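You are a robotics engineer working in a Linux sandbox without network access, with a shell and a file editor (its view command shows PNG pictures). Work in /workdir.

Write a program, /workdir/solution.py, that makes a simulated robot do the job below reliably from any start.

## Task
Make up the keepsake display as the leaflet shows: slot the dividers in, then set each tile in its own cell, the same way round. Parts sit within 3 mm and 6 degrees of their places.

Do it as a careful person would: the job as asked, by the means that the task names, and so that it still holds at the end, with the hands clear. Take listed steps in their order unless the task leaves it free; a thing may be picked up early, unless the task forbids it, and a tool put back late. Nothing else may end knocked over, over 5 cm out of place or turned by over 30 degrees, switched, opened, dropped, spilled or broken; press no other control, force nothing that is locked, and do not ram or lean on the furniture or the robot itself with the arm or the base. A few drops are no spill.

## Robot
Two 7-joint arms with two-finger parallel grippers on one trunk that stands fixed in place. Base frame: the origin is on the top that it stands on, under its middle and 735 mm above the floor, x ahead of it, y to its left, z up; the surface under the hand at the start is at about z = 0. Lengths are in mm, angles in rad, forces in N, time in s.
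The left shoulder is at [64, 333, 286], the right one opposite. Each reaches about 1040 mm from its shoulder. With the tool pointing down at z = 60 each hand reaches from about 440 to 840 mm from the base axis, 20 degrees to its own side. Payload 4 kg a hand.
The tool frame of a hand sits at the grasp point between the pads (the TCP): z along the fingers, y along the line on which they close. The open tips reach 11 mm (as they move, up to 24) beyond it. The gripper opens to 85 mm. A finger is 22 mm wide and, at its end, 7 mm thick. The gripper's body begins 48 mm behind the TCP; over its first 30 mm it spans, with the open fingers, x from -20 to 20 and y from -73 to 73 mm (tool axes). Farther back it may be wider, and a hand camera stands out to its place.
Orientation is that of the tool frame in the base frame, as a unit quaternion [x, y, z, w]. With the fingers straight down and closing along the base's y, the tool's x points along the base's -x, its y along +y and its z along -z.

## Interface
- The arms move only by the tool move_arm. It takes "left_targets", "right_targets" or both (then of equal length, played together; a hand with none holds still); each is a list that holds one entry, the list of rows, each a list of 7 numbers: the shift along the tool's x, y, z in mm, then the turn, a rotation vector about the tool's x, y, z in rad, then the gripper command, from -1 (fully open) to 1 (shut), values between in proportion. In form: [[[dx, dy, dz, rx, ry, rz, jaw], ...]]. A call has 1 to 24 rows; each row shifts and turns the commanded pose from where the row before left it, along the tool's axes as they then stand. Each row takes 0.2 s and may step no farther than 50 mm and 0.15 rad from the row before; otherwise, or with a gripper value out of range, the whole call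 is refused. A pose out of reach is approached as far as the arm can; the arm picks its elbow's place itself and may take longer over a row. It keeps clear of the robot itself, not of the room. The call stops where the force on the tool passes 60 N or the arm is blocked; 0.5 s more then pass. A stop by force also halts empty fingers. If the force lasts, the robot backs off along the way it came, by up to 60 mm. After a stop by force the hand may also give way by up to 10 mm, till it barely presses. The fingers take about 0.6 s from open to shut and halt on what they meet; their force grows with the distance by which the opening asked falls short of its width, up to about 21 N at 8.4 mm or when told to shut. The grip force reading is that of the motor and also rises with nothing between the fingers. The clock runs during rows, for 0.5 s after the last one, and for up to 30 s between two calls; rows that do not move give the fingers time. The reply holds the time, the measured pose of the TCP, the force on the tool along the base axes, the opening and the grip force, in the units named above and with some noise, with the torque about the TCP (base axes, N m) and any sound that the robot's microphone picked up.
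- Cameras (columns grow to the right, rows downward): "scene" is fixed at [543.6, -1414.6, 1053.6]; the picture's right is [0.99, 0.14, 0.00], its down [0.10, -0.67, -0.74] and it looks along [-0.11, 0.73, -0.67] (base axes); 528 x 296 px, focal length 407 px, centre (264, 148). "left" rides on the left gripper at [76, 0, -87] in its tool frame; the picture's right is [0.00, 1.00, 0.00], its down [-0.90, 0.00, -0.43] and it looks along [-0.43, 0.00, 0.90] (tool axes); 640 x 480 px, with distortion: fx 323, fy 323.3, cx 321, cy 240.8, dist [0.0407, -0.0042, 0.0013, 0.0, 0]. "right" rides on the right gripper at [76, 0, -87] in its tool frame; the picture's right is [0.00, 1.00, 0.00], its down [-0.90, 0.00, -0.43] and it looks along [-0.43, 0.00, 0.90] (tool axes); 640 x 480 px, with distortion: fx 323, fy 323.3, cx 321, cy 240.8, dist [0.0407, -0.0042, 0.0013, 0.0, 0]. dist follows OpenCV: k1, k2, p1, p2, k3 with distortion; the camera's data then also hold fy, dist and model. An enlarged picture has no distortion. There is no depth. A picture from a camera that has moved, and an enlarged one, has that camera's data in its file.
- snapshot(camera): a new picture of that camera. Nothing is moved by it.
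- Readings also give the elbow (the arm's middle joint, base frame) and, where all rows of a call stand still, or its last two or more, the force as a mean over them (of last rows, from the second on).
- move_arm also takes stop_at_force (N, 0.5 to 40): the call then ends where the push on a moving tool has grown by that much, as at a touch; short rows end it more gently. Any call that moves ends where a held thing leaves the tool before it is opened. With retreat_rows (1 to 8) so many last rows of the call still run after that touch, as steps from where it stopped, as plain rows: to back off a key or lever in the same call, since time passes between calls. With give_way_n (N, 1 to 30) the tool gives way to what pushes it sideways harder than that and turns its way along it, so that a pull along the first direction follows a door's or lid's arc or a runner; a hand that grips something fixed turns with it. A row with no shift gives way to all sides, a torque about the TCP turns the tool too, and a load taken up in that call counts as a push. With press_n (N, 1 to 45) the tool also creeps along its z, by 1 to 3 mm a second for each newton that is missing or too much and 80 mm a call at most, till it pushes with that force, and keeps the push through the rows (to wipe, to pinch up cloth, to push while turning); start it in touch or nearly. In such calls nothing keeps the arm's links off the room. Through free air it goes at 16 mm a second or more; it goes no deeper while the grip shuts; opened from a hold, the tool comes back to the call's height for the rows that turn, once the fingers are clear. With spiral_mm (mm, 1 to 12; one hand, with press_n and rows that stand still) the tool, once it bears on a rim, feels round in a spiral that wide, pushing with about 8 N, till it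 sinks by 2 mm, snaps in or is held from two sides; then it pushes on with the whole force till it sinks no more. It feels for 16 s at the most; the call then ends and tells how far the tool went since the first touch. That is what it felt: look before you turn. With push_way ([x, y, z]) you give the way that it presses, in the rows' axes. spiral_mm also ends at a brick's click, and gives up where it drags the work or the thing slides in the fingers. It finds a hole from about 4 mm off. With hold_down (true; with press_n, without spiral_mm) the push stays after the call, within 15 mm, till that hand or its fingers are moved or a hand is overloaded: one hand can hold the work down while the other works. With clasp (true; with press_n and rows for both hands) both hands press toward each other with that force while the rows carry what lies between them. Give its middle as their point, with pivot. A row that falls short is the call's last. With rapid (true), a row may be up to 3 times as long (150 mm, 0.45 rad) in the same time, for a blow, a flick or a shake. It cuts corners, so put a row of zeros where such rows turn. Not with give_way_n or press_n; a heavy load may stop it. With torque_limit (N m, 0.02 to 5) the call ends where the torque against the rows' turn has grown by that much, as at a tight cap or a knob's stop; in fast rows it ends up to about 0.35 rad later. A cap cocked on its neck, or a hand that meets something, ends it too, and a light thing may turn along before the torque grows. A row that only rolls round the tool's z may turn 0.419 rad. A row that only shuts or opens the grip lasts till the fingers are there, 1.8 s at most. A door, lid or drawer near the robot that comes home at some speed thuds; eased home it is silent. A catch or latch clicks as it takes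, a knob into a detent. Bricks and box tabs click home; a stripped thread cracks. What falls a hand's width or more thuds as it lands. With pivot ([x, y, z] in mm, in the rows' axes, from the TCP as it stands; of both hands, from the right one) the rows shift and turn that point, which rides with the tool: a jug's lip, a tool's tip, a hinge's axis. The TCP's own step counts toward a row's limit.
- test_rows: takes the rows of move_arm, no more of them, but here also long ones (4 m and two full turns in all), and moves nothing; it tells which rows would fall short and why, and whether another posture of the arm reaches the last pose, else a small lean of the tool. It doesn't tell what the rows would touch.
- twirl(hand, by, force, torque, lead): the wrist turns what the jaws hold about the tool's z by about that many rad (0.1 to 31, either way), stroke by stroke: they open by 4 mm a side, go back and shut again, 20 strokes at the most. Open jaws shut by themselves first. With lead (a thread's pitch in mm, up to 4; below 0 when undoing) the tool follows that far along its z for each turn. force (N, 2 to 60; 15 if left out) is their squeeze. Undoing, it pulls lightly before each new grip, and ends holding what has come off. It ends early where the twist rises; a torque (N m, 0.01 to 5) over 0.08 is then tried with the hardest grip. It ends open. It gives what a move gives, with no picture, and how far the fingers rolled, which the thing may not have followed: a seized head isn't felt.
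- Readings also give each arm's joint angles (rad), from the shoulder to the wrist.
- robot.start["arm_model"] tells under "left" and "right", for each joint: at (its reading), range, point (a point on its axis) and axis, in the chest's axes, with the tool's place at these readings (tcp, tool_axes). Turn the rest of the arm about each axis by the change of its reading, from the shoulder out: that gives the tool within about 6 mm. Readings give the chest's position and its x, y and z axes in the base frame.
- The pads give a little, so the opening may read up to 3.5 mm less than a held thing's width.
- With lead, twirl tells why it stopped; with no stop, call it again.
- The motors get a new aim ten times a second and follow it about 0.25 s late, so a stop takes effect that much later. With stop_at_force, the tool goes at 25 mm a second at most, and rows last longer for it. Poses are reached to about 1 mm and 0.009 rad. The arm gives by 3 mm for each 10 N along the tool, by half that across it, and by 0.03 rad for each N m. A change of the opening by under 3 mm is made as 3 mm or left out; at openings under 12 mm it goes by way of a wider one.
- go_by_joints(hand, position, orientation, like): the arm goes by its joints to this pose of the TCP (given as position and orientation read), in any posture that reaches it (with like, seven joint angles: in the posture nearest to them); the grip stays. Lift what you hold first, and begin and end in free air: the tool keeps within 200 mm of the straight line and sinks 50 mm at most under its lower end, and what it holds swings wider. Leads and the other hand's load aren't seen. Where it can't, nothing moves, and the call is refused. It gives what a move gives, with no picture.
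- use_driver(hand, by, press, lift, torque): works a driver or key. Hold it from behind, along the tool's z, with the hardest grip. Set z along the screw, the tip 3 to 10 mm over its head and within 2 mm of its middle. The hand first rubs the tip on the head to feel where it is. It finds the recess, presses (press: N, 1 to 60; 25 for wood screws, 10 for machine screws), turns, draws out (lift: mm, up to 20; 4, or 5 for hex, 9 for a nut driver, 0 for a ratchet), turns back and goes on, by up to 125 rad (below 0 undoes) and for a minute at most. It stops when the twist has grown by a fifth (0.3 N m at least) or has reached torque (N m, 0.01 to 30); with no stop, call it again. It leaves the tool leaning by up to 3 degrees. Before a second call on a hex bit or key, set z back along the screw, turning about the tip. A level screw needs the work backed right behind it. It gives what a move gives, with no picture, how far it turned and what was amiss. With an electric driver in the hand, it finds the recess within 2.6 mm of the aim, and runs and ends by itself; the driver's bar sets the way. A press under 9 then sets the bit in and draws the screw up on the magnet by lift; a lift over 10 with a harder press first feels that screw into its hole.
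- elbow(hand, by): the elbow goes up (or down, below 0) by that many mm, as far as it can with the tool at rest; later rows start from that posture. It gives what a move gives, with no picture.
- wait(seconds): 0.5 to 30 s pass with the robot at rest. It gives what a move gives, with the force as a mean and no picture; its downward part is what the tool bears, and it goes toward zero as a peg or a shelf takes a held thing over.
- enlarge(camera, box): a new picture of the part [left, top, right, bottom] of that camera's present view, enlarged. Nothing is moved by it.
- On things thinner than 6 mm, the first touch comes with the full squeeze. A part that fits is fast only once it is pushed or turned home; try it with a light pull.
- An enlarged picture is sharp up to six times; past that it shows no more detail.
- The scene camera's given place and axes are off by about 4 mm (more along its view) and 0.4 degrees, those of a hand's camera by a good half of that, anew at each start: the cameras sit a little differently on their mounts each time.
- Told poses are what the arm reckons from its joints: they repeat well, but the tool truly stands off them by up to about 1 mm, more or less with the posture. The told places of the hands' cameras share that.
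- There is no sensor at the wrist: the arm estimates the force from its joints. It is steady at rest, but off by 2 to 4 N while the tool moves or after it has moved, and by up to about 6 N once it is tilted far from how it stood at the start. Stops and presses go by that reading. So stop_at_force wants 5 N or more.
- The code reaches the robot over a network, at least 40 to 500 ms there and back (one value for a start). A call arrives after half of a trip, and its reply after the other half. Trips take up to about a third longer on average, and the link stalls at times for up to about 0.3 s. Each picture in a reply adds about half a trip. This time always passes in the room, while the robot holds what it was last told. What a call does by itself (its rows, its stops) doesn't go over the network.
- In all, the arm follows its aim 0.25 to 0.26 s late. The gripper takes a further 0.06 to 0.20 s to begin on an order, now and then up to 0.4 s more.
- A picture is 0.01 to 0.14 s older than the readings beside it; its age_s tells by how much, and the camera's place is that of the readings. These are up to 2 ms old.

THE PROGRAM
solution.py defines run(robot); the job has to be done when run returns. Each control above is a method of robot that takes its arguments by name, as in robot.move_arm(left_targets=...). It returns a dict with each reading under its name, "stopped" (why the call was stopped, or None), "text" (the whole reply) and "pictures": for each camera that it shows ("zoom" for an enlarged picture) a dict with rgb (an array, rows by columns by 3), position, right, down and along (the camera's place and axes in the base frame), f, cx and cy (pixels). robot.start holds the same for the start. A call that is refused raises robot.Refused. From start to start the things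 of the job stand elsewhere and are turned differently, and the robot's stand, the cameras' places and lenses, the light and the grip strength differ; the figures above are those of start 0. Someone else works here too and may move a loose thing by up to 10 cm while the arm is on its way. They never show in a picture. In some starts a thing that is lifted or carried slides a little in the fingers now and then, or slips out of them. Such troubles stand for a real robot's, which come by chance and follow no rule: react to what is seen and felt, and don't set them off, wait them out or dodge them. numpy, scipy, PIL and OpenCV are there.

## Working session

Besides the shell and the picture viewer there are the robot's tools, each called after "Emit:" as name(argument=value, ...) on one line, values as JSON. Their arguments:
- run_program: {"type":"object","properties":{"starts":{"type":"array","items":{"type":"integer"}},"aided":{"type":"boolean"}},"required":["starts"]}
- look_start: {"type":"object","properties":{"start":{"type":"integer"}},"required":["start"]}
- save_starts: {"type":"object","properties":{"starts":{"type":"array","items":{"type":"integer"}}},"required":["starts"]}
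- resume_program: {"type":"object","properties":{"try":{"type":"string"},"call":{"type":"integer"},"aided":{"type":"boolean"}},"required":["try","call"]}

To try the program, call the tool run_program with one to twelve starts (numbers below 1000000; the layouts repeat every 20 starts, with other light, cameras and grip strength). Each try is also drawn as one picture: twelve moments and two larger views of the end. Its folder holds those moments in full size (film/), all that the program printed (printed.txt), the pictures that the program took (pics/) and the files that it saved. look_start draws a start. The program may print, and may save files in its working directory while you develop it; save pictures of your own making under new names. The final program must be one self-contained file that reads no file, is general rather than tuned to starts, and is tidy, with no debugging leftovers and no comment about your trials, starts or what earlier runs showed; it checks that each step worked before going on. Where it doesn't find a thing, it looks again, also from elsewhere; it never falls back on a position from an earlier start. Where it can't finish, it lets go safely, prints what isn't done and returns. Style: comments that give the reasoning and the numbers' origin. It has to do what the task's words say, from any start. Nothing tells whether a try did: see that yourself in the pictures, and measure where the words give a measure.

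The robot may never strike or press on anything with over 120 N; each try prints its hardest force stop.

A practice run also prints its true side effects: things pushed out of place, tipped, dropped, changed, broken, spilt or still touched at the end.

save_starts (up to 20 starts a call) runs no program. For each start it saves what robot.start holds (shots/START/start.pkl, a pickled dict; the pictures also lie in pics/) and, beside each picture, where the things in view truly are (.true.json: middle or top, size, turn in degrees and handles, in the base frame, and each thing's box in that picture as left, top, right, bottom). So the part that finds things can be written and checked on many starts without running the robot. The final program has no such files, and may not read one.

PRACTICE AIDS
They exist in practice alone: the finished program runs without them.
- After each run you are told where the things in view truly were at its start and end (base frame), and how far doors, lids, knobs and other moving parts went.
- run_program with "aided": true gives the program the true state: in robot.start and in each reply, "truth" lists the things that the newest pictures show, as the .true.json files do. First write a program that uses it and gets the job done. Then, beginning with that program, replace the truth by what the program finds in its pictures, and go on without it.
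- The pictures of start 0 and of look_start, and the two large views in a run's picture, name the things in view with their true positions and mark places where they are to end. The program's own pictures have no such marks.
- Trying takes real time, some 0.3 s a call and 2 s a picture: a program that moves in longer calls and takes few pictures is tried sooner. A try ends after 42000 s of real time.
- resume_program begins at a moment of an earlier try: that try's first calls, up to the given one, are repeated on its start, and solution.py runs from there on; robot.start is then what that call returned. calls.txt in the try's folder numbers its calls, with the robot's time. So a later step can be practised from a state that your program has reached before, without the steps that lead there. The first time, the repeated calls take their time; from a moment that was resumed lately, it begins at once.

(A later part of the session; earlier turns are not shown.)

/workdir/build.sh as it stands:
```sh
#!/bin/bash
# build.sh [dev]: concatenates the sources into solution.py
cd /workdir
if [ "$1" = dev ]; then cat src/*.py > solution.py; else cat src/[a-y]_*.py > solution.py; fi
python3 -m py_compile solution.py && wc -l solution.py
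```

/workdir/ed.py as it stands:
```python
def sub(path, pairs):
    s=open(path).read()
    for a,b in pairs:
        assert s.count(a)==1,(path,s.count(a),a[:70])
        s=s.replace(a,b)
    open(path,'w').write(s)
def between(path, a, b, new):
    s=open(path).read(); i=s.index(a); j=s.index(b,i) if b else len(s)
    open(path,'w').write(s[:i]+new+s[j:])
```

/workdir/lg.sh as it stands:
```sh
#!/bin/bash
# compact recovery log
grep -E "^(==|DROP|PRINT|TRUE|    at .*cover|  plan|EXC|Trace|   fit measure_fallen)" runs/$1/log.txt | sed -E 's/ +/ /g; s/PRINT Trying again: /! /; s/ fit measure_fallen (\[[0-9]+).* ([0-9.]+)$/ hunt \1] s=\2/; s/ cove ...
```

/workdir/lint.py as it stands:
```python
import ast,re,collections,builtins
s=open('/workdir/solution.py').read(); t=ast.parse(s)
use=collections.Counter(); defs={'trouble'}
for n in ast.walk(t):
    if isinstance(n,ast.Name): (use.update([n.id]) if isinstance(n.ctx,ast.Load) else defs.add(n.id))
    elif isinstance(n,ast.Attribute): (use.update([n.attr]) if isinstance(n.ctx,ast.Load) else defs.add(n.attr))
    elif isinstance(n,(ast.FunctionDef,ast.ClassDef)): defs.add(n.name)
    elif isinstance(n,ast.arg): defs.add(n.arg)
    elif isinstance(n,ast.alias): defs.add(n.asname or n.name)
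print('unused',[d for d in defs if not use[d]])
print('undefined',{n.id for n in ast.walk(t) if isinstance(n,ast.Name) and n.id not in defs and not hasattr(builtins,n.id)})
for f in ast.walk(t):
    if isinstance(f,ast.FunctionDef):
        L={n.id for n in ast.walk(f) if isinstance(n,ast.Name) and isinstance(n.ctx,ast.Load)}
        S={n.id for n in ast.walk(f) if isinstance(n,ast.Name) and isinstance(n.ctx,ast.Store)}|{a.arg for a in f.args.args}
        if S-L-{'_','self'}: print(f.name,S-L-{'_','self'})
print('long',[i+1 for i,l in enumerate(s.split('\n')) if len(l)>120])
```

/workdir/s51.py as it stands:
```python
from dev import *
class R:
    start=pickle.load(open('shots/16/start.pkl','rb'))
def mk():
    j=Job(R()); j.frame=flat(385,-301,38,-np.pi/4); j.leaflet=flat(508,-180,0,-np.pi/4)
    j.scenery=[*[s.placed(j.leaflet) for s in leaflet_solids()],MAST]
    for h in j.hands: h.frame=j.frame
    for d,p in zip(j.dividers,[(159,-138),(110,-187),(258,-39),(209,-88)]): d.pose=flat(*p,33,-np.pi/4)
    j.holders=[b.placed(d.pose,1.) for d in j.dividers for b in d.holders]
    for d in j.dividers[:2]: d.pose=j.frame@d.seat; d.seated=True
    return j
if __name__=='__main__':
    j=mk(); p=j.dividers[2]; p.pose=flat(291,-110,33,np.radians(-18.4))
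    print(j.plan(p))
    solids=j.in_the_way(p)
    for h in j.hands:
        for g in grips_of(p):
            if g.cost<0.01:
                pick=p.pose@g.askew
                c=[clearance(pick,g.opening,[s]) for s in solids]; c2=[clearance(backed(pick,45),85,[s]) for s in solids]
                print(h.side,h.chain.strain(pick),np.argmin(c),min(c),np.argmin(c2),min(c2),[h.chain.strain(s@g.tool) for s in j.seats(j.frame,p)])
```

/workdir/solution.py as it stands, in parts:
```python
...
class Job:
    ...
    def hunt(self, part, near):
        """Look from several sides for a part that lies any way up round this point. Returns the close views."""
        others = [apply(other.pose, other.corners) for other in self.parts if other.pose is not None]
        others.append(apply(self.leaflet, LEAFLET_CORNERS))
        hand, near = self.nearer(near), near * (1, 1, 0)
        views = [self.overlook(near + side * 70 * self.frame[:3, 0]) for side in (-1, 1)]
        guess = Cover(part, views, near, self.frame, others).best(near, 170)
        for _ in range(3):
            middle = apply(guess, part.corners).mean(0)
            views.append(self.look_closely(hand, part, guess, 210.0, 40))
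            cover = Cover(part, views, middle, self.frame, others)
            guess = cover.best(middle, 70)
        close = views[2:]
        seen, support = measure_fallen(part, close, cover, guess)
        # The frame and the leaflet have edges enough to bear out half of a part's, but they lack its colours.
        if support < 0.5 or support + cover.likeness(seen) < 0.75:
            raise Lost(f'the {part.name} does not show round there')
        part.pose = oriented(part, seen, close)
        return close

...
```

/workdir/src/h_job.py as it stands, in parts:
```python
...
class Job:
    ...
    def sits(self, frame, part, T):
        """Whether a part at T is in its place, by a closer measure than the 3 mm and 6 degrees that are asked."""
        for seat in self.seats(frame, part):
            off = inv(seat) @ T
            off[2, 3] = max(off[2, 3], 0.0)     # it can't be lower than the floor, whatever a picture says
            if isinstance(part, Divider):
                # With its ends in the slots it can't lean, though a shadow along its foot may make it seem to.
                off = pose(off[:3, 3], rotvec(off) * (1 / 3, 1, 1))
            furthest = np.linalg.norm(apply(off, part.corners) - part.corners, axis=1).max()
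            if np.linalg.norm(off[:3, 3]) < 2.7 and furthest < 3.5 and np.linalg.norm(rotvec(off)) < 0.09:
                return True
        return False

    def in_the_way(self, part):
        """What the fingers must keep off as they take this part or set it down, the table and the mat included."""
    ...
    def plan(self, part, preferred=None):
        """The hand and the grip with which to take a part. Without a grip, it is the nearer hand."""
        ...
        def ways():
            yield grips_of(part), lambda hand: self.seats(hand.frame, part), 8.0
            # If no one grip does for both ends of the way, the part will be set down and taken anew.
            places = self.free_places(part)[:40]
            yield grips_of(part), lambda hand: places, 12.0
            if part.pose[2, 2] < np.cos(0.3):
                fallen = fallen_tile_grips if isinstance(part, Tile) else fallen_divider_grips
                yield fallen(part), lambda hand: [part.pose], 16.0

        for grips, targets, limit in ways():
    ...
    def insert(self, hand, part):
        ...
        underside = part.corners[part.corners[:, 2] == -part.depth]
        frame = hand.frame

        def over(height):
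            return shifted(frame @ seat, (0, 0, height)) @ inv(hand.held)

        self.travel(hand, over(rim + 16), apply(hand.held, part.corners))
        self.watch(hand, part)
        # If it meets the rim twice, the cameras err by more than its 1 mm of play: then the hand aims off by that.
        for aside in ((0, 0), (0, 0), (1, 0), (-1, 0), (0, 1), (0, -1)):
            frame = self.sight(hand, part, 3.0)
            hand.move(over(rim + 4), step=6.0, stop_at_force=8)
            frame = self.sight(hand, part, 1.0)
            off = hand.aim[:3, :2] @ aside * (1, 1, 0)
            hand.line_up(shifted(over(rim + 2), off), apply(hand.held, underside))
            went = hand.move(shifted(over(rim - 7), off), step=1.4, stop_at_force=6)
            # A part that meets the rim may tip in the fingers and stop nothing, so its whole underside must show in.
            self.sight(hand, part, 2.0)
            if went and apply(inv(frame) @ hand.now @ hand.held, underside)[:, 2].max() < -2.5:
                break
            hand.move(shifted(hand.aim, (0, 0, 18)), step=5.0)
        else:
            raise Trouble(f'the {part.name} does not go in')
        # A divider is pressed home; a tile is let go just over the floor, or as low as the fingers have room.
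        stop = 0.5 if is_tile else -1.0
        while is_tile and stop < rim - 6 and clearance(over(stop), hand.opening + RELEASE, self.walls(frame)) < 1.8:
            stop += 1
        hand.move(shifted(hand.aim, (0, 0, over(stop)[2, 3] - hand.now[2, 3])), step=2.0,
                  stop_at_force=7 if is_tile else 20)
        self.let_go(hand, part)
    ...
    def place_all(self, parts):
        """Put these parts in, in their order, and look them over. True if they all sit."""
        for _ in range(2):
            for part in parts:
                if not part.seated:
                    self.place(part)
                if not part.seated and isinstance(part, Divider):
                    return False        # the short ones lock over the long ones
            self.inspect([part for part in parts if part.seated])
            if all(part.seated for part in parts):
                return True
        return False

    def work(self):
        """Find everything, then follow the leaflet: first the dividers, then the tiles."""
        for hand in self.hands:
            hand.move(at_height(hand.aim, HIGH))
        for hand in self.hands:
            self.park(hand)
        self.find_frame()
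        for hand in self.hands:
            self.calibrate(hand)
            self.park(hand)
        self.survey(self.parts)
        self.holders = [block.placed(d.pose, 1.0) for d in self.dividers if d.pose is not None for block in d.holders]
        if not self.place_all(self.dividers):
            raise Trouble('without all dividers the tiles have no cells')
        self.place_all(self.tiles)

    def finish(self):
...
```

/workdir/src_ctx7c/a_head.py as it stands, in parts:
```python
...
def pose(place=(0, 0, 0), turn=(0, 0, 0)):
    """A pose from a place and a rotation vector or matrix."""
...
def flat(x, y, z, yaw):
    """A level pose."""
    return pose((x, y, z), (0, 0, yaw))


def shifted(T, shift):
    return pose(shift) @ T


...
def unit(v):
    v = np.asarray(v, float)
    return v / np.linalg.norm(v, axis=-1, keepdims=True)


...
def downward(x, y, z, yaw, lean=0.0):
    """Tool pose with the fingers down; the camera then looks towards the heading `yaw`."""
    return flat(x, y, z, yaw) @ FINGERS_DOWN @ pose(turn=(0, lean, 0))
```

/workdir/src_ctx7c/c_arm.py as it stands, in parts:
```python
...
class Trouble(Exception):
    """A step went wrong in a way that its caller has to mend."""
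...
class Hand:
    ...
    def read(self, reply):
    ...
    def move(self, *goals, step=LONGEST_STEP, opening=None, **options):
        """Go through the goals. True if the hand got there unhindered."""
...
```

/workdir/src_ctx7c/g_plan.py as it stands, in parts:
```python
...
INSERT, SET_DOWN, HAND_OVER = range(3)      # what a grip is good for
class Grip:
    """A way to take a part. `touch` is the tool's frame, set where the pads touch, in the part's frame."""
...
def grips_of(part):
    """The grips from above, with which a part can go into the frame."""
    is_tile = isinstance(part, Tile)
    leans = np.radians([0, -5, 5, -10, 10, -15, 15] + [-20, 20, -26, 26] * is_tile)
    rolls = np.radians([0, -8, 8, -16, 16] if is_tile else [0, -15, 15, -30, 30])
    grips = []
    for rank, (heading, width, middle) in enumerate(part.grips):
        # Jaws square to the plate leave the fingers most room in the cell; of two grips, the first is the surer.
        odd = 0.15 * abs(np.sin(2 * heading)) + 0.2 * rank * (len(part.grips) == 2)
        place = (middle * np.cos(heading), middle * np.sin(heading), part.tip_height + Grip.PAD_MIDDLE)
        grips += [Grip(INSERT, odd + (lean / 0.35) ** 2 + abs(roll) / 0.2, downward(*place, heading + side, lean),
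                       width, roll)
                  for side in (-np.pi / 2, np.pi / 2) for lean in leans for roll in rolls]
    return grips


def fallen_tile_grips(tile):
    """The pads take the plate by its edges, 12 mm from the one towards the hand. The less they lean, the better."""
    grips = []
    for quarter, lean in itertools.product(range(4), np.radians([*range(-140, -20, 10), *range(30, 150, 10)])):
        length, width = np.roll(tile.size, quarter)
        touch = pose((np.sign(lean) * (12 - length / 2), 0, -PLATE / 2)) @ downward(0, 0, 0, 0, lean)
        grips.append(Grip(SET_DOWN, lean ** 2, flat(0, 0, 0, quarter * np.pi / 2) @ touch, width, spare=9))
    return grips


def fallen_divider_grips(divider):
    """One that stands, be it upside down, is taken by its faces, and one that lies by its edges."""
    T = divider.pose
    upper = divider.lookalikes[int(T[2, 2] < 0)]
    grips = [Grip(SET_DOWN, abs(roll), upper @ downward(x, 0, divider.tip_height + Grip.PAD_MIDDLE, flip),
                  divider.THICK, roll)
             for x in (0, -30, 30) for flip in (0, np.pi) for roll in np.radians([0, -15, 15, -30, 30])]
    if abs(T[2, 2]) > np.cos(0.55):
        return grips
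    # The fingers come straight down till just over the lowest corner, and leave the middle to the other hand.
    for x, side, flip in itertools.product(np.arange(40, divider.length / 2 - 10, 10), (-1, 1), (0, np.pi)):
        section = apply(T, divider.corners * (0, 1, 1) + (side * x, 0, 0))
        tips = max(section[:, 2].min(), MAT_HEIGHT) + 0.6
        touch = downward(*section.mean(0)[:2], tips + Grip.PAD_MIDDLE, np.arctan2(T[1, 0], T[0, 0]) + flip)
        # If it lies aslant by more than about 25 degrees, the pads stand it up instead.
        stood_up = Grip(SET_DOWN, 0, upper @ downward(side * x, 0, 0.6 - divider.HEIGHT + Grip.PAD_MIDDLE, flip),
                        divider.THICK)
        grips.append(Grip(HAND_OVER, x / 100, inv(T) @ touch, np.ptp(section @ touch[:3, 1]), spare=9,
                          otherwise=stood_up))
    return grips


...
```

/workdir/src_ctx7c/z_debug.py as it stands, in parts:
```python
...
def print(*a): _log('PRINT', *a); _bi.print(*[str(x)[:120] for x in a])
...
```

```bash
cd /workdir && python3 - <<'E'
exec(open('ed.py').read())
between('src/g_plan.py', "    grips = []\n    for rank, (heading, width, middle)", "def fallen_tile_grips", '''    # Where something stands close by, the jaws may open less, or take a divider off its middle by 14 mm:
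    # the fingers then still clear those that cross it in the frame.
    ways = [(abs(roll) / 0.2, roll, 16.0, 0.0) for roll in rolls] + [(1.0, 0.0, 8.0, 0.0)]
    ways += [] if is_tile else [(0.8, 0.0, 12.0, aside) for aside in (-14.0, 14.0)]
    grips = []
    for rank, (heading, width, middle) in enumerate(part.grips):
        # Jaws square to the plate leave the fingers most room in the cell; of two grips, the first is the surer.
        odd = 0.15 * abs(np.sin(2 * heading)) + 0.2 * rank * (len(part.grips) == 2)
        for side, lean, (cost, roll, spare, aside) in itertools.product((-np.pi / 2, np.pi / 2), leans, ways):
            touch = downward(middle * np.cos(heading) + aside, middle * np.sin(heading),
                             part.tip_height + Grip.PAD_MIDDLE, heading + side, lean)
            grips.append(Grip(INSERT, odd + (lean / 0.35) ** 2 + cost, touch, width, roll, spare))
    return grips


''')
sub('src/g_plan.py', [("""                  divider.THICK, roll)
             for x in (0, -30, 30) for flip""", """                  divider.THICK, roll)
             for x in (0, -30, 30, -60, 60) for flip""")])
sub('src/h_job.py', [("""            if part.pose[2, 2] < np.cos(0.3):
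                fallen = fallen_tile_grips if isinstance(part, Tile) else fallen_divider_grips
                yield fallen(part), lambda hand: [part.pose], 16.0
""", """            fallen = fallen_tile_grips if isinstance(part, Tile) else fallen_divider_grips
            yield fallen(part), lambda hand: [part.pose], 16.0
"""),
('''        """Put these parts in, in their order, and look them over. True if they all sit."""
''', '''        """Put these parts in, in their order, and look them over. Those that don't sit get a second turn."""
'''),
("""                if not part.seated and isinstance(part, Divider):
                    return False        # the short ones lock over the long ones
""", ""),
("""                return True
        return False

    def work""", """                return
        raise Trouble('a part could not be put in')

    def work"""),
("""        if not self.place_all(self.dividers):
            raise Trouble('without all dividers the tiles have no cells')
        self.place_all(self.tiles)
""", """        # The short dividers lock over the long ones, and without all four the tiles have no cells.
        for parts in (self.dividers[:2], self.dividers[2:], self.tiles):
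            self.place_all(parts)
""")])
E
./build.sh && python3 lint.py; ./build.sh dev
cat > s52.py <<'E'
from s51 import *
j=mk(); p=j.dividers[2]; p.pose=flat(291,-110,33,np.radians(-18.4))
h,g=j.plan(p,j.right); print(h.side,g.purpose,g.cost,g.opening,g.tool[:3,3])
E
python3 s52.py; python3 - <<'E'
import re
t=open('/workdir/runs/025_start197/log.txt').read()
for s in t.split('\n== ')[1:]:
    if s.count('fit sight')>10:
        L=[re.sub(' +',' ',l) for l in s.split('\n')]
        for k,l in enumerate(L):
            if "stop_at_force': 6}" in l: print(L[k-1][:50],'|',l[:100].replace("{'stop_at_force': 6}",''),'|',L[k+1][9:],L[k+3][20:])
E
```

```text
2067 solution.py
unused ['_', 'run']
undefined set()
long []
2171 solution.py
right 0 0.8621668203646344 16.0 [-12.656  -0.      9.363]
 mv l 1 [ 357.4 -273.3 77.2] e [-0.48 -0.08 1.18]  |  mv l 7 [ 358.1 -273.6 68.9] e [ 0.22 -0.38 1.88] 6.4 F [-0.3 0.6 1. ] op 4.1 16.2 {'stop_at_force': |  [0.28 0.05 0.05] [ 0.02 0.02 -0.03] [0.55 0.15 0.21] [-0.13 3.07 -0.01] 0.83
 mv l 1 [ 356.7 -273.6 75.9] e [-0.1 0.54 0.23] 2. |  mv l 7 [ 356.7 -274.6 68.3] e [-0.1 -0.46 1.63] 4.7 F [-0.7 1.3 3.6] op 4.1 16.6 {'stop_at_force':  |  [0.15 0.01 0.2 ] [0.01 0.02 0.04] [ 0.33 0.06 -0.12] [0.18 3.66 0.01] 0.84
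 mv l 2 [ 356.3 -273.7 75.4] e [-0.43 0.31 -0.21]  |  mv l 7 [ 356.5 -273.6 67.4] e [-0.23 0.41 0.79] 4.2 F [-1.6 -2.7 1. ] op 4.1 16.7 {'stop_at_force': |  [-0.08 0.3 0.11] [0.01 0.05 0.16] [-0.37 -0.33 0.13] [-0.07 -4.21 0.11] 0.87
 mv l 1 [ 356.5 -274.4 75.6] e [ 0.24 -0.19 -0.38] |  mv l 7 [ 357. -273.9 70.2] e [0.74 0.31 3.22] 8.9 F [-0.1 0.6 2.7] op 4.1 16.1  |  [0.02 0.11 0.25] [0.1 0.05 0.08] [ 0.05 -0.28 0.42] [ 0.24 1.71 -0.03] 0.83
 mv l 1 [ 357.1 -274.1 75. ] e [-0.03 0.41 -0.15]  |  mv l 7 [ 356.9 -274.1 66.2] e [-0.23 0.41 0.05] 2.9 F [-0.2 -0.2 -0.7] op 4.1 16.4 {'stop_at_force' |  [ 0.07 -0.07 -0.02] [0.1 0.09 0.09] [-0.14 -0.12 -0.04] [0.16 0.21 0. ] 0.85
```

```bash
cd /workdir && python3 - <<'E'
exec(open('ed.py').read())
sub('src/h_job.py', [("""        # If it meets the rim twice, the cameras err by more than its 1 mm of play: then the hand aims off by that.
        for aside in ((0, 0), (0, 0), (1, 0), (-1, 0), (0, 1), (0, -1)):
""", """        off = np.zeros(3)
        for aside in ((0, 0), (1, 0), (-1, 0), (0, 1), (0, -1), (0, 0)):
"""), ("""            off = hand.aim[:3, :2] @ aside * (1, 1, 0)
""", ""),
("""            hand.move(shifted(hand.aim, (0, 0, 18)), step=5.0)
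""", """            # If it has tipped, the free side is the lower one. If not, the hand tries each side by the 1 mm of play.
            lean = (hand.now @ hand.held)[:3, 2] * (1, 1, 0)
            tipped_over = np.linalg.norm(lean) > 0.025
            off = off / 2 + 0.4 * unit(lean) if tipped_over else hand.aim[:3, :2] @ aside * (1, 1, 0)
            hand.move(shifted(hand.aim, (0, 0, 18)), step=5.0)
""")])
sub('src/h_job.py', [("tipped_over = np", "has_tipped = np"), ("if tipped_over else", "if has_tipped else")])
E
./build.sh && python3 lint.py; ./build.sh dev; cp -r src src_ctx7d; cat exp/slip.py exp/early.py exp/divonly.py; grep -h "held thing left" runs/01[349]_*/log.txt runs/02[345]_*/log.txt | grep "^ *mv" | sed -E 's/ +/ /g; s/ e \[.*stopped in row/ row/; s/\(.*//' | tr '\n' ';'
```

```text
2070 solution.py
unused ['_', 'run']
undefined set()
long []
2174 solution.py


# ======== EXPERIMENT: let go of parts once during the carry; the normal flow recovers
_rng = np.random.default_rng(int(_time.time() * 1000) % 2 ** 31)
_DROP = [None]; _DONE = set(); _CHANCE = {Divider: 1.0, Tile: 1.0}
_send1 = Hand.send
def _send2(self, rows, **o):
    if _DROP[0] is not None and self.held is not None:
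        k = min(_DROP[0], len(rows) - 1); _DROP[0] = None
        rows = [list(r) for r in rows[:k + 2]]
        for r in rows[k:]: r[6] = max(-1, 1 - (self.opening + 14) / 42.5)
        _send1(self, rows, **o); _send1(self, [[0, 0, 0, 0, 0, 0, self.jaw]] * 4)
        self.stopped = 'test drop: commanded pose is now the measured'
        self.robot.move_arm(**{self.side + '_targets': [[[0, 0, 0, 0, 0, 0, self.jaw]]]})
        return
    _send1(self, rows, **o)
Hand.send = _send2
_insert0 = Job.insert
def _insert(self, hand, part):
    if id(part) not in _DONE and _rng.random() < _CHANCE[type(part)]:
        seat = min(self.seats(hand.frame, part), key=lambda s: hand.chain.strain(s @ inv(hand.held)))
        way = hand.path([shifted(seat, (0, 0, 40)) @ inv(hand.held)], 45.)
        _DROP[0] = int(_rng.integers(1, max(2, len(way) + 2))); _log('DROP', part.name, _DROP[0], len(way))
    _DONE.add(id(part))
    return _insert0(self, hand, part)
Job.insert = _insert
_mf1 = Job.hunt
def _hunt2(self, part, near):
    try: return _mf1(self, part, near)
    finally:
        tr = self.robot.snapshot(camera=self.nearer(near).side).get('truth', []); _LOG.append(dict(truth=tr, part=part.name))
        key = part.name if isinstance(part, Divider) else part.name.split()[-1]
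        for t in tr:
            if key in t['name']: _log('TRUE', t['name'], t['centre'], t['yaw'], t['tilt'])
Job.hunt = _hunt2
def print(*a): _log('PRINT', *a); str(a[0]).startswith('Trying') or _bi.print(*[str(x)[:120] for x in a])


_ins5 = Job.insert
class _R2:
    random = _rng.random
    def integers(self, a, b, g=_rng): return g.integers(1, 5)
_rng = _R2()


_CHANCE[Tile] = 0
_pa0 = Job.place_all
def _pa(self, parts): return _pa0(self, parts) if parts is self.dividers else True
Job.place_all = _pa
 mv r 3 [ 658.1 -592.8 68.8] row 3 ; mv r 3 [208.7 -85.7 64. ] row 3 ; mv r 24 [ 724.3 -439.6 116.1] row 7 ; mv r 24 [ 692. -368.4 112.6] row 3 ; mv l 2 [208.7 -88.3 64.8] row 1 ; mv l 10 [ 232.1 -271.9 95.6] row 6 ; mv r 17 [ 579.6 -585.7 106.5] row 4 ; mv r 21 [ 558.3 -376.4 112.1] row 5 ; mv l 10 [ 168.9 -233. 95.1] row 4 ; mv r 3 [ 338.6 -140.2 50.4] row 3 ; mv l 2 [ 158.6 -137.9 65. ] row 1 ; mv l 3 [208.2 -88.2 58.2] row 3 ; mv l 14 [284.2 -96.6 99.3] row 5 ; mv l 14 [ 312.5 -160.2 96.3] row 8 ; mv r 17 [ 758.4 -501.6 115. ] row 3 ; mv r 24 [ 358.9 -143.5 96.5] row 16 ;
```

```bash
cd /workdir && ./build.sh dev && cat exp/slip.py >> solution.py
```

```text
2174 solution.py
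```

Emit:
run_program(starts=[3,5,7,10,19,36], aided=true)

```text
start 3: the program ran to its end; ended at 1979 s after 935 calls; force stops 0; side effects: none; picture: runs/026_start3/film.png
truly, at the start (base frame, mm): long divider middle [110.0, -187.0, 21.0], turned -45.0 degrees; long divider middle [159.0, -138.0, 21.0], turned -45.0 degrees; short divider middle [209.0, -88.0, 21.0], turned -45.0 degrees; short divider middle [258.0, -39.0, 21.0], turned -45.0 degrees; cotton reel tile middle [254.0, -490.0, 19.0], turned 131.0 degrees; wooden house tile middle [643.0, -431.0, 26.0], turned -45.0 degrees; thimble tile middle [677.0, -525.0, 27.0], turned -88.0 degrees; wooden star tile middle [604.0, -356.0, 26.0], turned -140.0 degrees; holiday photo tile middle [478.0, -566.0, 26.0], turned -64.0 degrees; wooden heart tile middle [619.0, -659.0, 26.0], turned 149.0 degrees; paper rose tile middle [763.0, -459.0, 26.0], turned -110.0 degrees; toy block tile middle [556.0, -459.0, 26.0], turned 117.0 degrees; party cork tile middle [487.0, -216.0, 29.0], turned 144.0 degrees; keepsake frame middle [385.0, -301.0, 24.0], turned -45.0 degrees; keepsake display leaflet middle [575.0, -111.0, 133.0], turned -45.0 degrees; project board middle [385.0, -301.0, 10.0], turned -45.0 degrees
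truly, at the end (base frame, mm): long divider middle [364.0, -322.0, 26.0], turned -45.0 degrees; long divider middle [406.0, -279.0, 26.0], turned -45.0 degrees; short divider middle [358.0, -273.0, 26.0], turned 45.0 degrees; short divider middle [413.0, -328.0, 26.0], turned 45.0 degrees; cotton reel tile middle [376.0, -214.0, 33.0], turned 136.0 degrees; wooden house tile middle [424.0, -262.0, 31.0], turned -45.0 degrees; thimble tile middle [472.0, -308.0, 32.0], turned 135.0 degrees; wooden star tile middle [338.0, -253.0, 31.0], turned -45.0 degrees; holiday photo tile middle [385.0, -301.0, 31.0], turned -45.0 degrees; wooden heart tile middle [433.0, -347.0, 31.0], turned -45.0 degrees; paper rose tile middle [299.0, -292.0, 31.0], turned -45.0 degrees; toy block tile middle [347.0, -339.0, 31.0], turned 135.0 degrees; party cork tile middle [394.0, -387.0, 34.0], turned 135.0 degrees
The display is made up.

start 5: the program ran to its end; ended at 1774 s after 923 calls; force stops 0; side effects: none; picture: runs/026_start5/film.png
truly, at the start (base frame, mm): long divider middle [110.0, -187.0, 21.0], turned -45.0 degrees; long divider middle [159.0, -138.0, 21.0], turned -45.0 degrees; short divider middle [209.0, -88.0, 21.0], turned -45.0 degrees; short divider middle [258.0, -39.0, 21.0], turned -45.0 degrees; cotton reel tile middle [459.0, -599.0, 28.0], turned -135.0 degrees; wooden house tile middle [634.0, -607.0, 26.0], turned 54.0 degrees; thimble tile middle [691.0, -364.0, 24.0], turned 151.0 degrees; wooden star tile middle [573.0, -361.0, 26.0], turned -45.0 degrees; holiday photo tile middle [213.0, -465.0, 17.0], turned -122.0 degrees; wooden heart tile middle [439.0, -707.0, 17.0], turned -8.0 degrees; paper rose tile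 middle [801.0, -500.0, 22.0], turned 122.0 degrees; toy block tile middle [622.0, -496.0, 26.0], turned -126.0 degrees; party cork tile middle [509.0, -424.0, 29.0], turned -45.0 degrees; keepsake display leaflet middle [575.0, -111.0, 133.0], turned -45.0 degrees; keepsake frame middle [385.0, -301.0, 24.0], turned -45.0 degrees; project board middle [385.0, -301.0, 10.0], turned -45.0 degrees
truly, at the end (base frame, mm): long divider middle [406.0, -279.0, 26.0], turned -45.0 degrees; long divider middle [364.0, -321.0, 26.0], turned -45.0 degrees; short divider middle [413.0, -328.0, 26.0], turned -135.0 degrees; short divider middle [357.0, -273.0, 26.0], turned 45.0 degrees; cotton reel tile middle [377.0, -215.0, 33.0], turned -45.0 degrees; wooden house tile middle [424.0, -261.0, 31.0], turned -45.0 degrees; thimble tile middle [471.0, -308.0, 32.0], turned -45.0 degrees; wooden star tile middle [338.0, -252.0, 31.0], turned -45.0 degrees; holiday photo tile middle [385.0, -300.0, 31.0], turned -45.0 degrees; wooden heart tile middle [433.0, -347.0, 31.0], turned -45.0 degrees; paper rose tile middle [299.0, -293.0, 31.0], turned -45.0 degrees; toy block tile middle [347.0, -339.0, 31.0], turned 135.0 degrees; party cork tile middle [394.0, -387.0, 34.0], turned -45.0 degrees
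The display is made up.

start 7: the program ran to its end; ended at 3793 s after 1475 calls; force stops 0; side effects: none; picture: runs/026_start7/film.png
truly, at the start (base frame, mm): long divider middle [110.0, -187.0, 21.0], turned -45.0 degrees; long divider middle [159.0, -138.0, 21.0], turned -45.0 degrees; short divider middle [209.0, -88.0, 21.0], turned -45.0 degrees; short divider middle [258.0, -39.0, 21.0], turned -45.0 degrees; cotton reel tile middle [556.0, -630.0, 28.0], turned 46.0 degrees; wooden house tile middle [658.0, -408.0, 26.0], turned 122.0 degrees; thimble tile middle [717.0, -577.0, 25.0], turned -19.0 degrees; wooden star tile middle [540.0, -392.0, 26.0], turned 161.0 degrees; holiday photo tile middle [431.0, -590.0, 24.0], turned -149.0 degrees; wooden heart tile middle [333.0, -497.0, 23.0], turned -128.0 degrees; paper rose tile middle [735.0, -465.0, 26.0], turned -119.0 degrees; toy block tile middle [593.0, -524.0, 26.0], turned 133.0 degrees; party cork tile middle [473.0, -431.0, 29.0], turned 140.0 degrees; keepsake display leaflet middle [605.0, -137.0, 133.0], turned -45.0 degrees; keepsake frame middle [385.0, -301.0, 24.0], turned -45.0 degrees; project board middle [385.0, -301.0, 10.0], turned -45.0 degrees
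truly, at the end (base frame, mm): long divider middle [407.0, -279.0, 26.0], turned -45.0 degrees; long divider middle [364.0, -321.0, 26.0], turned -45.0 degrees; short divider middle [358.0, -272.0, 26.0], turned -135.0 degrees; short divider middle [413.0, -328.0, 26.0], turned -135.0 degrees; cotton reel tile middle [377.0, -215.0, 33.0], turned -45.0 degrees; wooden house tile middle [425.0, -262.0, 31.0], turned -45.0 degrees; thimble tile middle [471.0, -309.0, 32.0], turned 135.0 degrees; wooden star tile middle [338.0, -253.0, 31.0], turned -45.0 degrees; holiday photo tile middle [385.0, -300.0, 31.0], turned -45.0 degrees; wooden heart tile middle [432.0, -348.0, 31.0], turned -45.0 degrees; paper rose tile middle [299.0, -292.0, 31.0], turned -45.0 degrees; toy block tile middle [346.0, -339.0, 31.0], turned 135.0 degrees; party cork tile middle [394.0, -386.0, 34.0], turned 135.0 degrees
Giving up: a part could not be put in.
Not done: thimble.

start 10: the program ran to its end; ended at 1871 s after 946 calls; force stops 0; side effects: none; picture: runs/026_start10/film.png
truly, at the start (base frame, mm): long divider middle [110.0, -187.0, 21.0], turned -45.0 degrees; long divider middle [159.0, -138.0, 21.0], turned -45.0 degrees; short divider middle [209.0, -88.0, 21.0], turned -45.0 degrees; short divider middle [258.0, -39.0, 21.0], turned -45.0 degrees; cotton reel tile middle [409.0, -495.0, 28.0], turned -25.0 degrees; wooden house tile middle [789.0, -454.0, 23.0], turned -17.0 degrees; thimble tile middle [648.0, -564.0, 27.0], turned -45.0 degrees; wooden star tile middle [555.0, -353.0, 26.0], turned 128.0 degrees; holiday photo tile middle [574.0, -580.0, 26.0], turned -43.0 degrees; wooden heart tile middle [535.0, -707.0, 22.0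], turned -31.0 degrees; paper rose tile middle [723.0, -537.0, 26.0], turned -38.0 degrees; toy block tile middle [580.0, -495.0, 26.0], turned -45.0 degrees; party cork tile middle [509.0, -424.0, 29.0], turned -45.0 degrees; keepsake display leaflet middle [591.0, -118.0, 133.0], turned -44.0 degrees; keepsake frame middle [385.0, -301.0, 24.0], turned -45.0 degrees; project board middle [385.0, -301.0, 10.0], turned -45.0 degrees
truly, at the end (base frame, mm): long divider middle [406.0, -279.0, 26.0], turned -45.0 degrees; long divider middle [364.0, -321.0, 26.0], turned -45.0 degrees; short divider middle [357.0, -272.0, 26.0], turned 45.0 degrees; short divider middle [413.0, -328.0, 26.0], turned -135.0 degrees; cotton reel tile middle [376.0, -213.0, 33.0], turned 135.0 degrees; wooden house tile middle [424.0, -261.0, 31.0], turned -45.0 degrees; thimble tile middle [472.0, -308.0, 32.0], turned -45.0 degrees; wooden star tile middle [338.0, -253.0, 31.0], turned -46.0 degrees; holiday photo tile middle [385.0, -300.0, 31.0], turned -45.0 degrees; wooden heart tile middle [433.0, -347.0, 31.0], turned -45.0 degrees; paper rose tile middle [299.0, -292.0, 31.0], turned -45.0 degrees; toy block tile middle [346.0, -339.0, 31.0], turned -45.0 degrees; party cork tile middle [394.0, -386.0, 34.0], turned -45.0 degrees
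The display is made up.

start 19: the program ran to its end; ended at 1474 s after 846 calls; force stops 0; side effects: none; picture: runs/026_start19/film.png
truly, at the start (base frame, mm): long divider middle [110.0, -187.0, 21.0], turned -45.0 degrees; long divider middle [159.0, -138.0, 21.0], turned -45.0 degrees; short divider middle [209.0, -88.0, 21.0], turned -45.0 degrees; short divider middle [258.0, -39.0, 21.0], turned -45.0 degrees; cotton reel tile middle [334.0, -608.0, 19.0], turned 94.0 degrees; wooden house tile middle [655.0, -596.0, 26.0], turned -127.0 degrees; thimble tile middle [585.0, -482.0, 27.0], turned 14.0 degrees; wooden star tile middle [593.0, -347.0, 26.0], turned 82.0 degrees; holiday photo tile middle [272.0, -531.0, 17.0], turned 179.0 degrees; wooden heart tile middle [552.0, -700.0, 25.0], turned 105.0 degrees; paper rose tile middle [743.0, -412.0, 22.0], turned -134.0 degrees; toy block tile middle [730.0, -523.0, 26.0], turned -107.0 degrees; party cork tile middle [493.0, -425.0, 29.0], turned -127.0 degrees; keepsake display leaflet middle [592.0, -118.0, 133.0], turned -44.0 degrees; keepsake frame middle [385.0, -301.0, 24.0], turned -45.0 degrees; project board middle [385.0, -301.0, 10.0], turned -45.0 degrees
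truly, at the end (base frame, mm): long divider middle [406.0, -279.0, 26.0], turned -45.0 degrees; long divider middle [364.0, -321.0, 26.0], turned 135.0 degrees; short divider middle [413.0, -328.0, 26.0], turned -135.0 degrees; short divider middle [358.0, -273.0, 26.0], turned -135.0 degrees; cotton reel tile middle [377.0, -214.0, 33.0], turned -45.0 degrees; wooden house tile middle [425.0, -261.0, 31.0], turned -45.0 degrees; thimble tile middle [472.0, -308.0, 32.0], turned -45.0 degrees; wooden star tile middle [338.0, -253.0, 31.0], turned -45.0 degrees; holiday photo tile middle [385.0, -300.0, 31.0], turned -45.0 degrees; wooden heart tile middle [433.0, -348.0, 31.0], turned -45.0 degrees; paper rose tile middle [299.0, -291.0, 31.0], turned -46.0 degrees; toy block tile middle [346.0, -339.0, 31.0], turned 135.0 degrees; party cork tile middle [394.0, -387.0, 34.0], turned 135.0 degrees
The display is made up.

start 36: the program ran to its end; ended at 3253 s after 1363 calls; force stops 0; side effects: none; picture: runs/026_start36/film.png
truly, at the start (base frame, mm): long divider middle [110.0, -187.0, 21.0], turned -45.0 degrees; long divider middle [159.0, -138.0, 21.0], turned -45.0 degrees; short divider middle [209.0, -88.0, 21.0], turned -45.0 degrees; short divider middle [258.0, -39.0, 21.0], turned -45.0 degrees; cotton reel tile middle [465.0, -561.0, 28.0], turned -23.0 degrees; wooden house tile middle [687.0, -406.0, 26.0], turned 57.0 degrees; thimble tile middle [694.0, -619.0, 23.0], turned 143.0 degrees; wooden star tile middle [609.0, -374.0, 26.0], turned 70.0 degrees; holiday photo tile middle [298.0, -464.0, 23.0], turned -142.0 degrees; wooden heart tile middle [535.0, -701.0, 23.0], turned 118.0 degrees; paper rose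 tile middle [754.0, -537.0, 24.0], turned 59.0 degrees; toy block tile middle [569.0, -483.0, 26.0], turned 67.0 degrees; party cork tile middle [509.0, -407.0, 29.0], turned -134.0 degrees; keepsake frame middle [385.0, -301.0, 24.0], turned -45.0 degrees; project board middle [385.0, -301.0, 10.0], turned -45.0 degrees; keepsake display leaflet middle [578.0, -110.0, 133.0], turned -45.0 degrees
truly, at the end (base frame, mm): long divider middle [406.0, -280.0, 26.0], turned -45.0 degrees; long divider middle [364.0, -322.0, 26.0], turned -45.0 degrees; short divider middle [413.0, -328.0, 26.0], turned 45.0 degrees; short divider middle [358.0, -273.0, 26.0], turned -135.0 degrees; cotton reel tile middle [377.0, -215.0, 33.0], turned -45.0 degrees; wooden house tile middle [424.0, -262.0, 31.0], turned -45.0 degrees; thimble tile middle [472.0, -310.0, 32.0], turned 135.0 degrees; wooden star tile middle [337.0, -253.0, 31.0], turned -44.0 degrees; holiday photo tile middle [386.0, -301.0, 31.0], turned -45.0 degrees; wooden heart tile middle [434.0, -348.0, 31.0], turned -45.0 degrees; paper rose tile middle [299.0, -292.0, 31.0], turned -45.0 degrees; toy block tile middle [346.0, -340.0, 31.0], turned 135.0 degrees; party cork tile middle [384.0, -388.0, 51.0], turned -53.0 degrees
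Giving up: a part could not be put in.
Not done: cork.
```

```bash
cd /workdir && ./build.sh dev; ./lg.sh 026_start7 | grep "== thimble" | sed -E 's/ \|TRUE[^|]*/ T/g; s/the thimble //g; s/does not show round there/NS/g' | cut -c1-900; ./lg.sh 026_start36 | grep "== cork" | sed -E 's/party cork tile //g; s/the cork //g; s/does not show round there/NS/g' | cut -c1-1000; grep -m2 "TRUE thimble" runs/026_start7/log.txt
```

```text
2174 solution.py
== thimble real 1334 | plan right ('F', 19.0, 0.56, 'tool tilt 7') |! dropped | hunt [135] s=0.73 | at [ 544.85 -354.73 25.71] tilt 16 c0.51 T| plan right ('F', 19.0, 0.0, 'tool tilt 16')
== thimble real 3182 | hunt [324] s=0.45 | at [ 316.59 -311.3 31.3 ] tilt 93 c0.06 T|! NS. |! was not found. | hunt [339] s=0.29 | at [ 476.59 -307.61 32.93] tilt 96 c0.26 T|! NS. |! was not found. | hunt [354] s=0.26 | at [ 321.84 -316.8 24.06] tilt 126 c0.09 T|! NS. |! was not found. | hunt [369] s=0.40 | at [ 466.84 -302.03 36.1 ] tilt 109 c0.15 T|! NS. |! was not found. | hunt [384] s=0.34 | at [ 309.05 -286.72 62.99] tilt 93 c0.17 T|! NS. |! was not found. | hunt [399] s=0.27 | at [ 475.41 -307.54 34.1 ] tilt 121 c0.17 T|! NS. |! was not found.
== cork real 1694 | plan right ('F', 24.0, 0.0, 'tool tilt 2') |! dropped | hunt [228] s=0.54 | at [ 642.56 -286.44 29.88] tilt 108 c0.00 |TRUE [384.0, -388.0, 51.0] -53.0 50 |! NS. |! was not found. | hunt [243] s=0.48 | at [ 569.29 -189.23 43.61] tilt 91 c0.00 |TRUE [384.0, -388.0, 51.0] -53.0 50 |! NS. |! was not found. | hunt [258] s=0.34 | at [ 542.88 -182.51 25.62] tilt 115 c0.00 |TRUE [384.0, -388.0, 51.0] -53.0 50 |! NS. |! was not found. | hunt [273] s=0.39 | at [418.54 -77.02 35.67] tilt 103 c0.01 |TRUE [384.0, -388.0, 51.0] -53.0 50 |! NS. |! was not found. | hunt [288] s=0.66 | at [ 390.49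 -387.52 45.44] tilt 51 c-0.02 |TRUE [384.0, -388.0, 51.0] -53.0 50 |! NS. | hunt [297] s=0.29 | at [ 451.92 -113.93 23.89] tilt 109 c0.06 |TRUE [384.0, -388.0, 51.0] -53.0 50 |! NS. | hunt [302] s=0.26 | at [ 396.89 -391.11 42.39] tilt 66 c-0.02 |TRUE [384.0, -388.0, 51.0] -53.0 50 |! NS.
== cork real 2729 | hunt [314] s=0.38 | at [ 513.36 -133.65 52.18] tilt 99 c0.00 |TRUE [384.0, -388.0, 51.0] -53.0 50 |! NS. |! was not found. | hunt [329] s=0.37 | at [ 598.81 -251.24 35.17] tilt 89 c0.00 |TRUE [384.0, -388.0, 51.0] -53.0 50 |! NS. |! was not found. | hunt [344] s=0.37 | at [ 408.88 -394.59 34.84] tilt 106 c0.01 |TRUE [384.0, -388.0, 51.0] -53.0 50 |! NS. | hunt [353] s=0.36 | at [ 446.05 -106.77 31.44] tilt 82 c0.03 |TRUE [384.0, -388.0, 51.0] -53.0 50 |! NS. | hunt [358] s=0.32 | at [ 397.28 -390.87 43.34] tilt 67 c-0.01 |TRUE [384.0, -388.0, 51.0] -53.0 50 |! NS. |! was not found. | hunt [373] s=0.35 | at [ 409.47 -384.8 41.11] tilt 113 c0.04 |TRUE [384.0, -388.0, 51.0] -53.0 50 |! NS. |! was not found. | hunt [388] s=0.27 | at [ 408.79 -385.57 26.84] tilt 95 c-0.04 |TRUE [384.0, -388.0, 51.0] -53.0 50 |! NS. |! was not found. |PRINT Giving up: a part could not be put in. |PRINT Not done: cork.
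TRUE thimble tile [547.0, -352.0, 33.0] -30.0 16
TRUE thimble tile [472.0, -309.0, 32.0] 135.0 0
```

```bash
cd /workdir && ls && wc -l src/*.py && cat build.sh && grep -B1 "NOT SEATED thimble" runs/026_start7/log.txt | head -30
```

```text
__pycache__
base.py
build.sh
dev.py
ed.py
exp
exp1.py
fits.pkl
ld.sh
lg.sh
lint.py
m1.py
m2.py
m3.py
m4.py
m5.py
m6.py
m7.py
m8.py
m9.py
mounts.pkl
pics
runs
s1.py
s10.py
s11.py
s12.py
s13.py
s14.py
s15.py
s16.py
s17.py
s18.py
s19.py
s2.py
s20.py
s21.py
s22.py
s23.py
s24.py
s25.py
s26.py
s27.py
s28.py
s29.py
s3.py
s30.py
s31.py
s32.py
s33.py
s34.py
s35.py
s36.py
s37.py
s38.py
s39.py
s4.py
s5.py
s50.py
s51.py
s52.py
s6.py
s7.py
s8.py
s9.py
shots
solution.py
src
src_010
src_ctx3a
src_ctx4a
src_ctx5a
src_ctx6a
src_ctx7a
src_ctx7b
src_ctx7c
src_ctx7d
st.py
start0
sv.py
tile.py
v
   114 src/a_head.py
    71 src/b_kin.py
   209 src/c_arm.py
   307 src/d_vis.py
   277 src/e_kit.py
   269 src/f_find.py
   132 src/g_plan.py
   691 src/h_job.py
   104 src/z_debug.py
  2174 total
#!/bin/bash
# build.sh [dev]: concatenates the sources into solution.py
cd /workdir
if [ "$1" = dev ]; then cat src/*.py > solution.py; else cat src/[a-y]_*.py > solution.py; fi
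python3 -m py_compile solution.py && wc -l solution.py
   fit shows_seated [313, 314, 315] [-0.65 -1.36  1.91] [-2.97 -0.86 -0.63] 0.32
PRINT NOT SEATED thimble 3
--
   fit shows_seated [316, 317, 318] [ 0.09 -0.83 -0.84] [-2.   -1.24 -0.36] 0.38
PRINT NOT SEATED thimble 3
--
   fit shows_seated [319, 320, 321] [-0.55 -1.04  0.49] [-1.45 -0.95 -0.38] 0.38
PRINT NOT SEATED thimble 3
```

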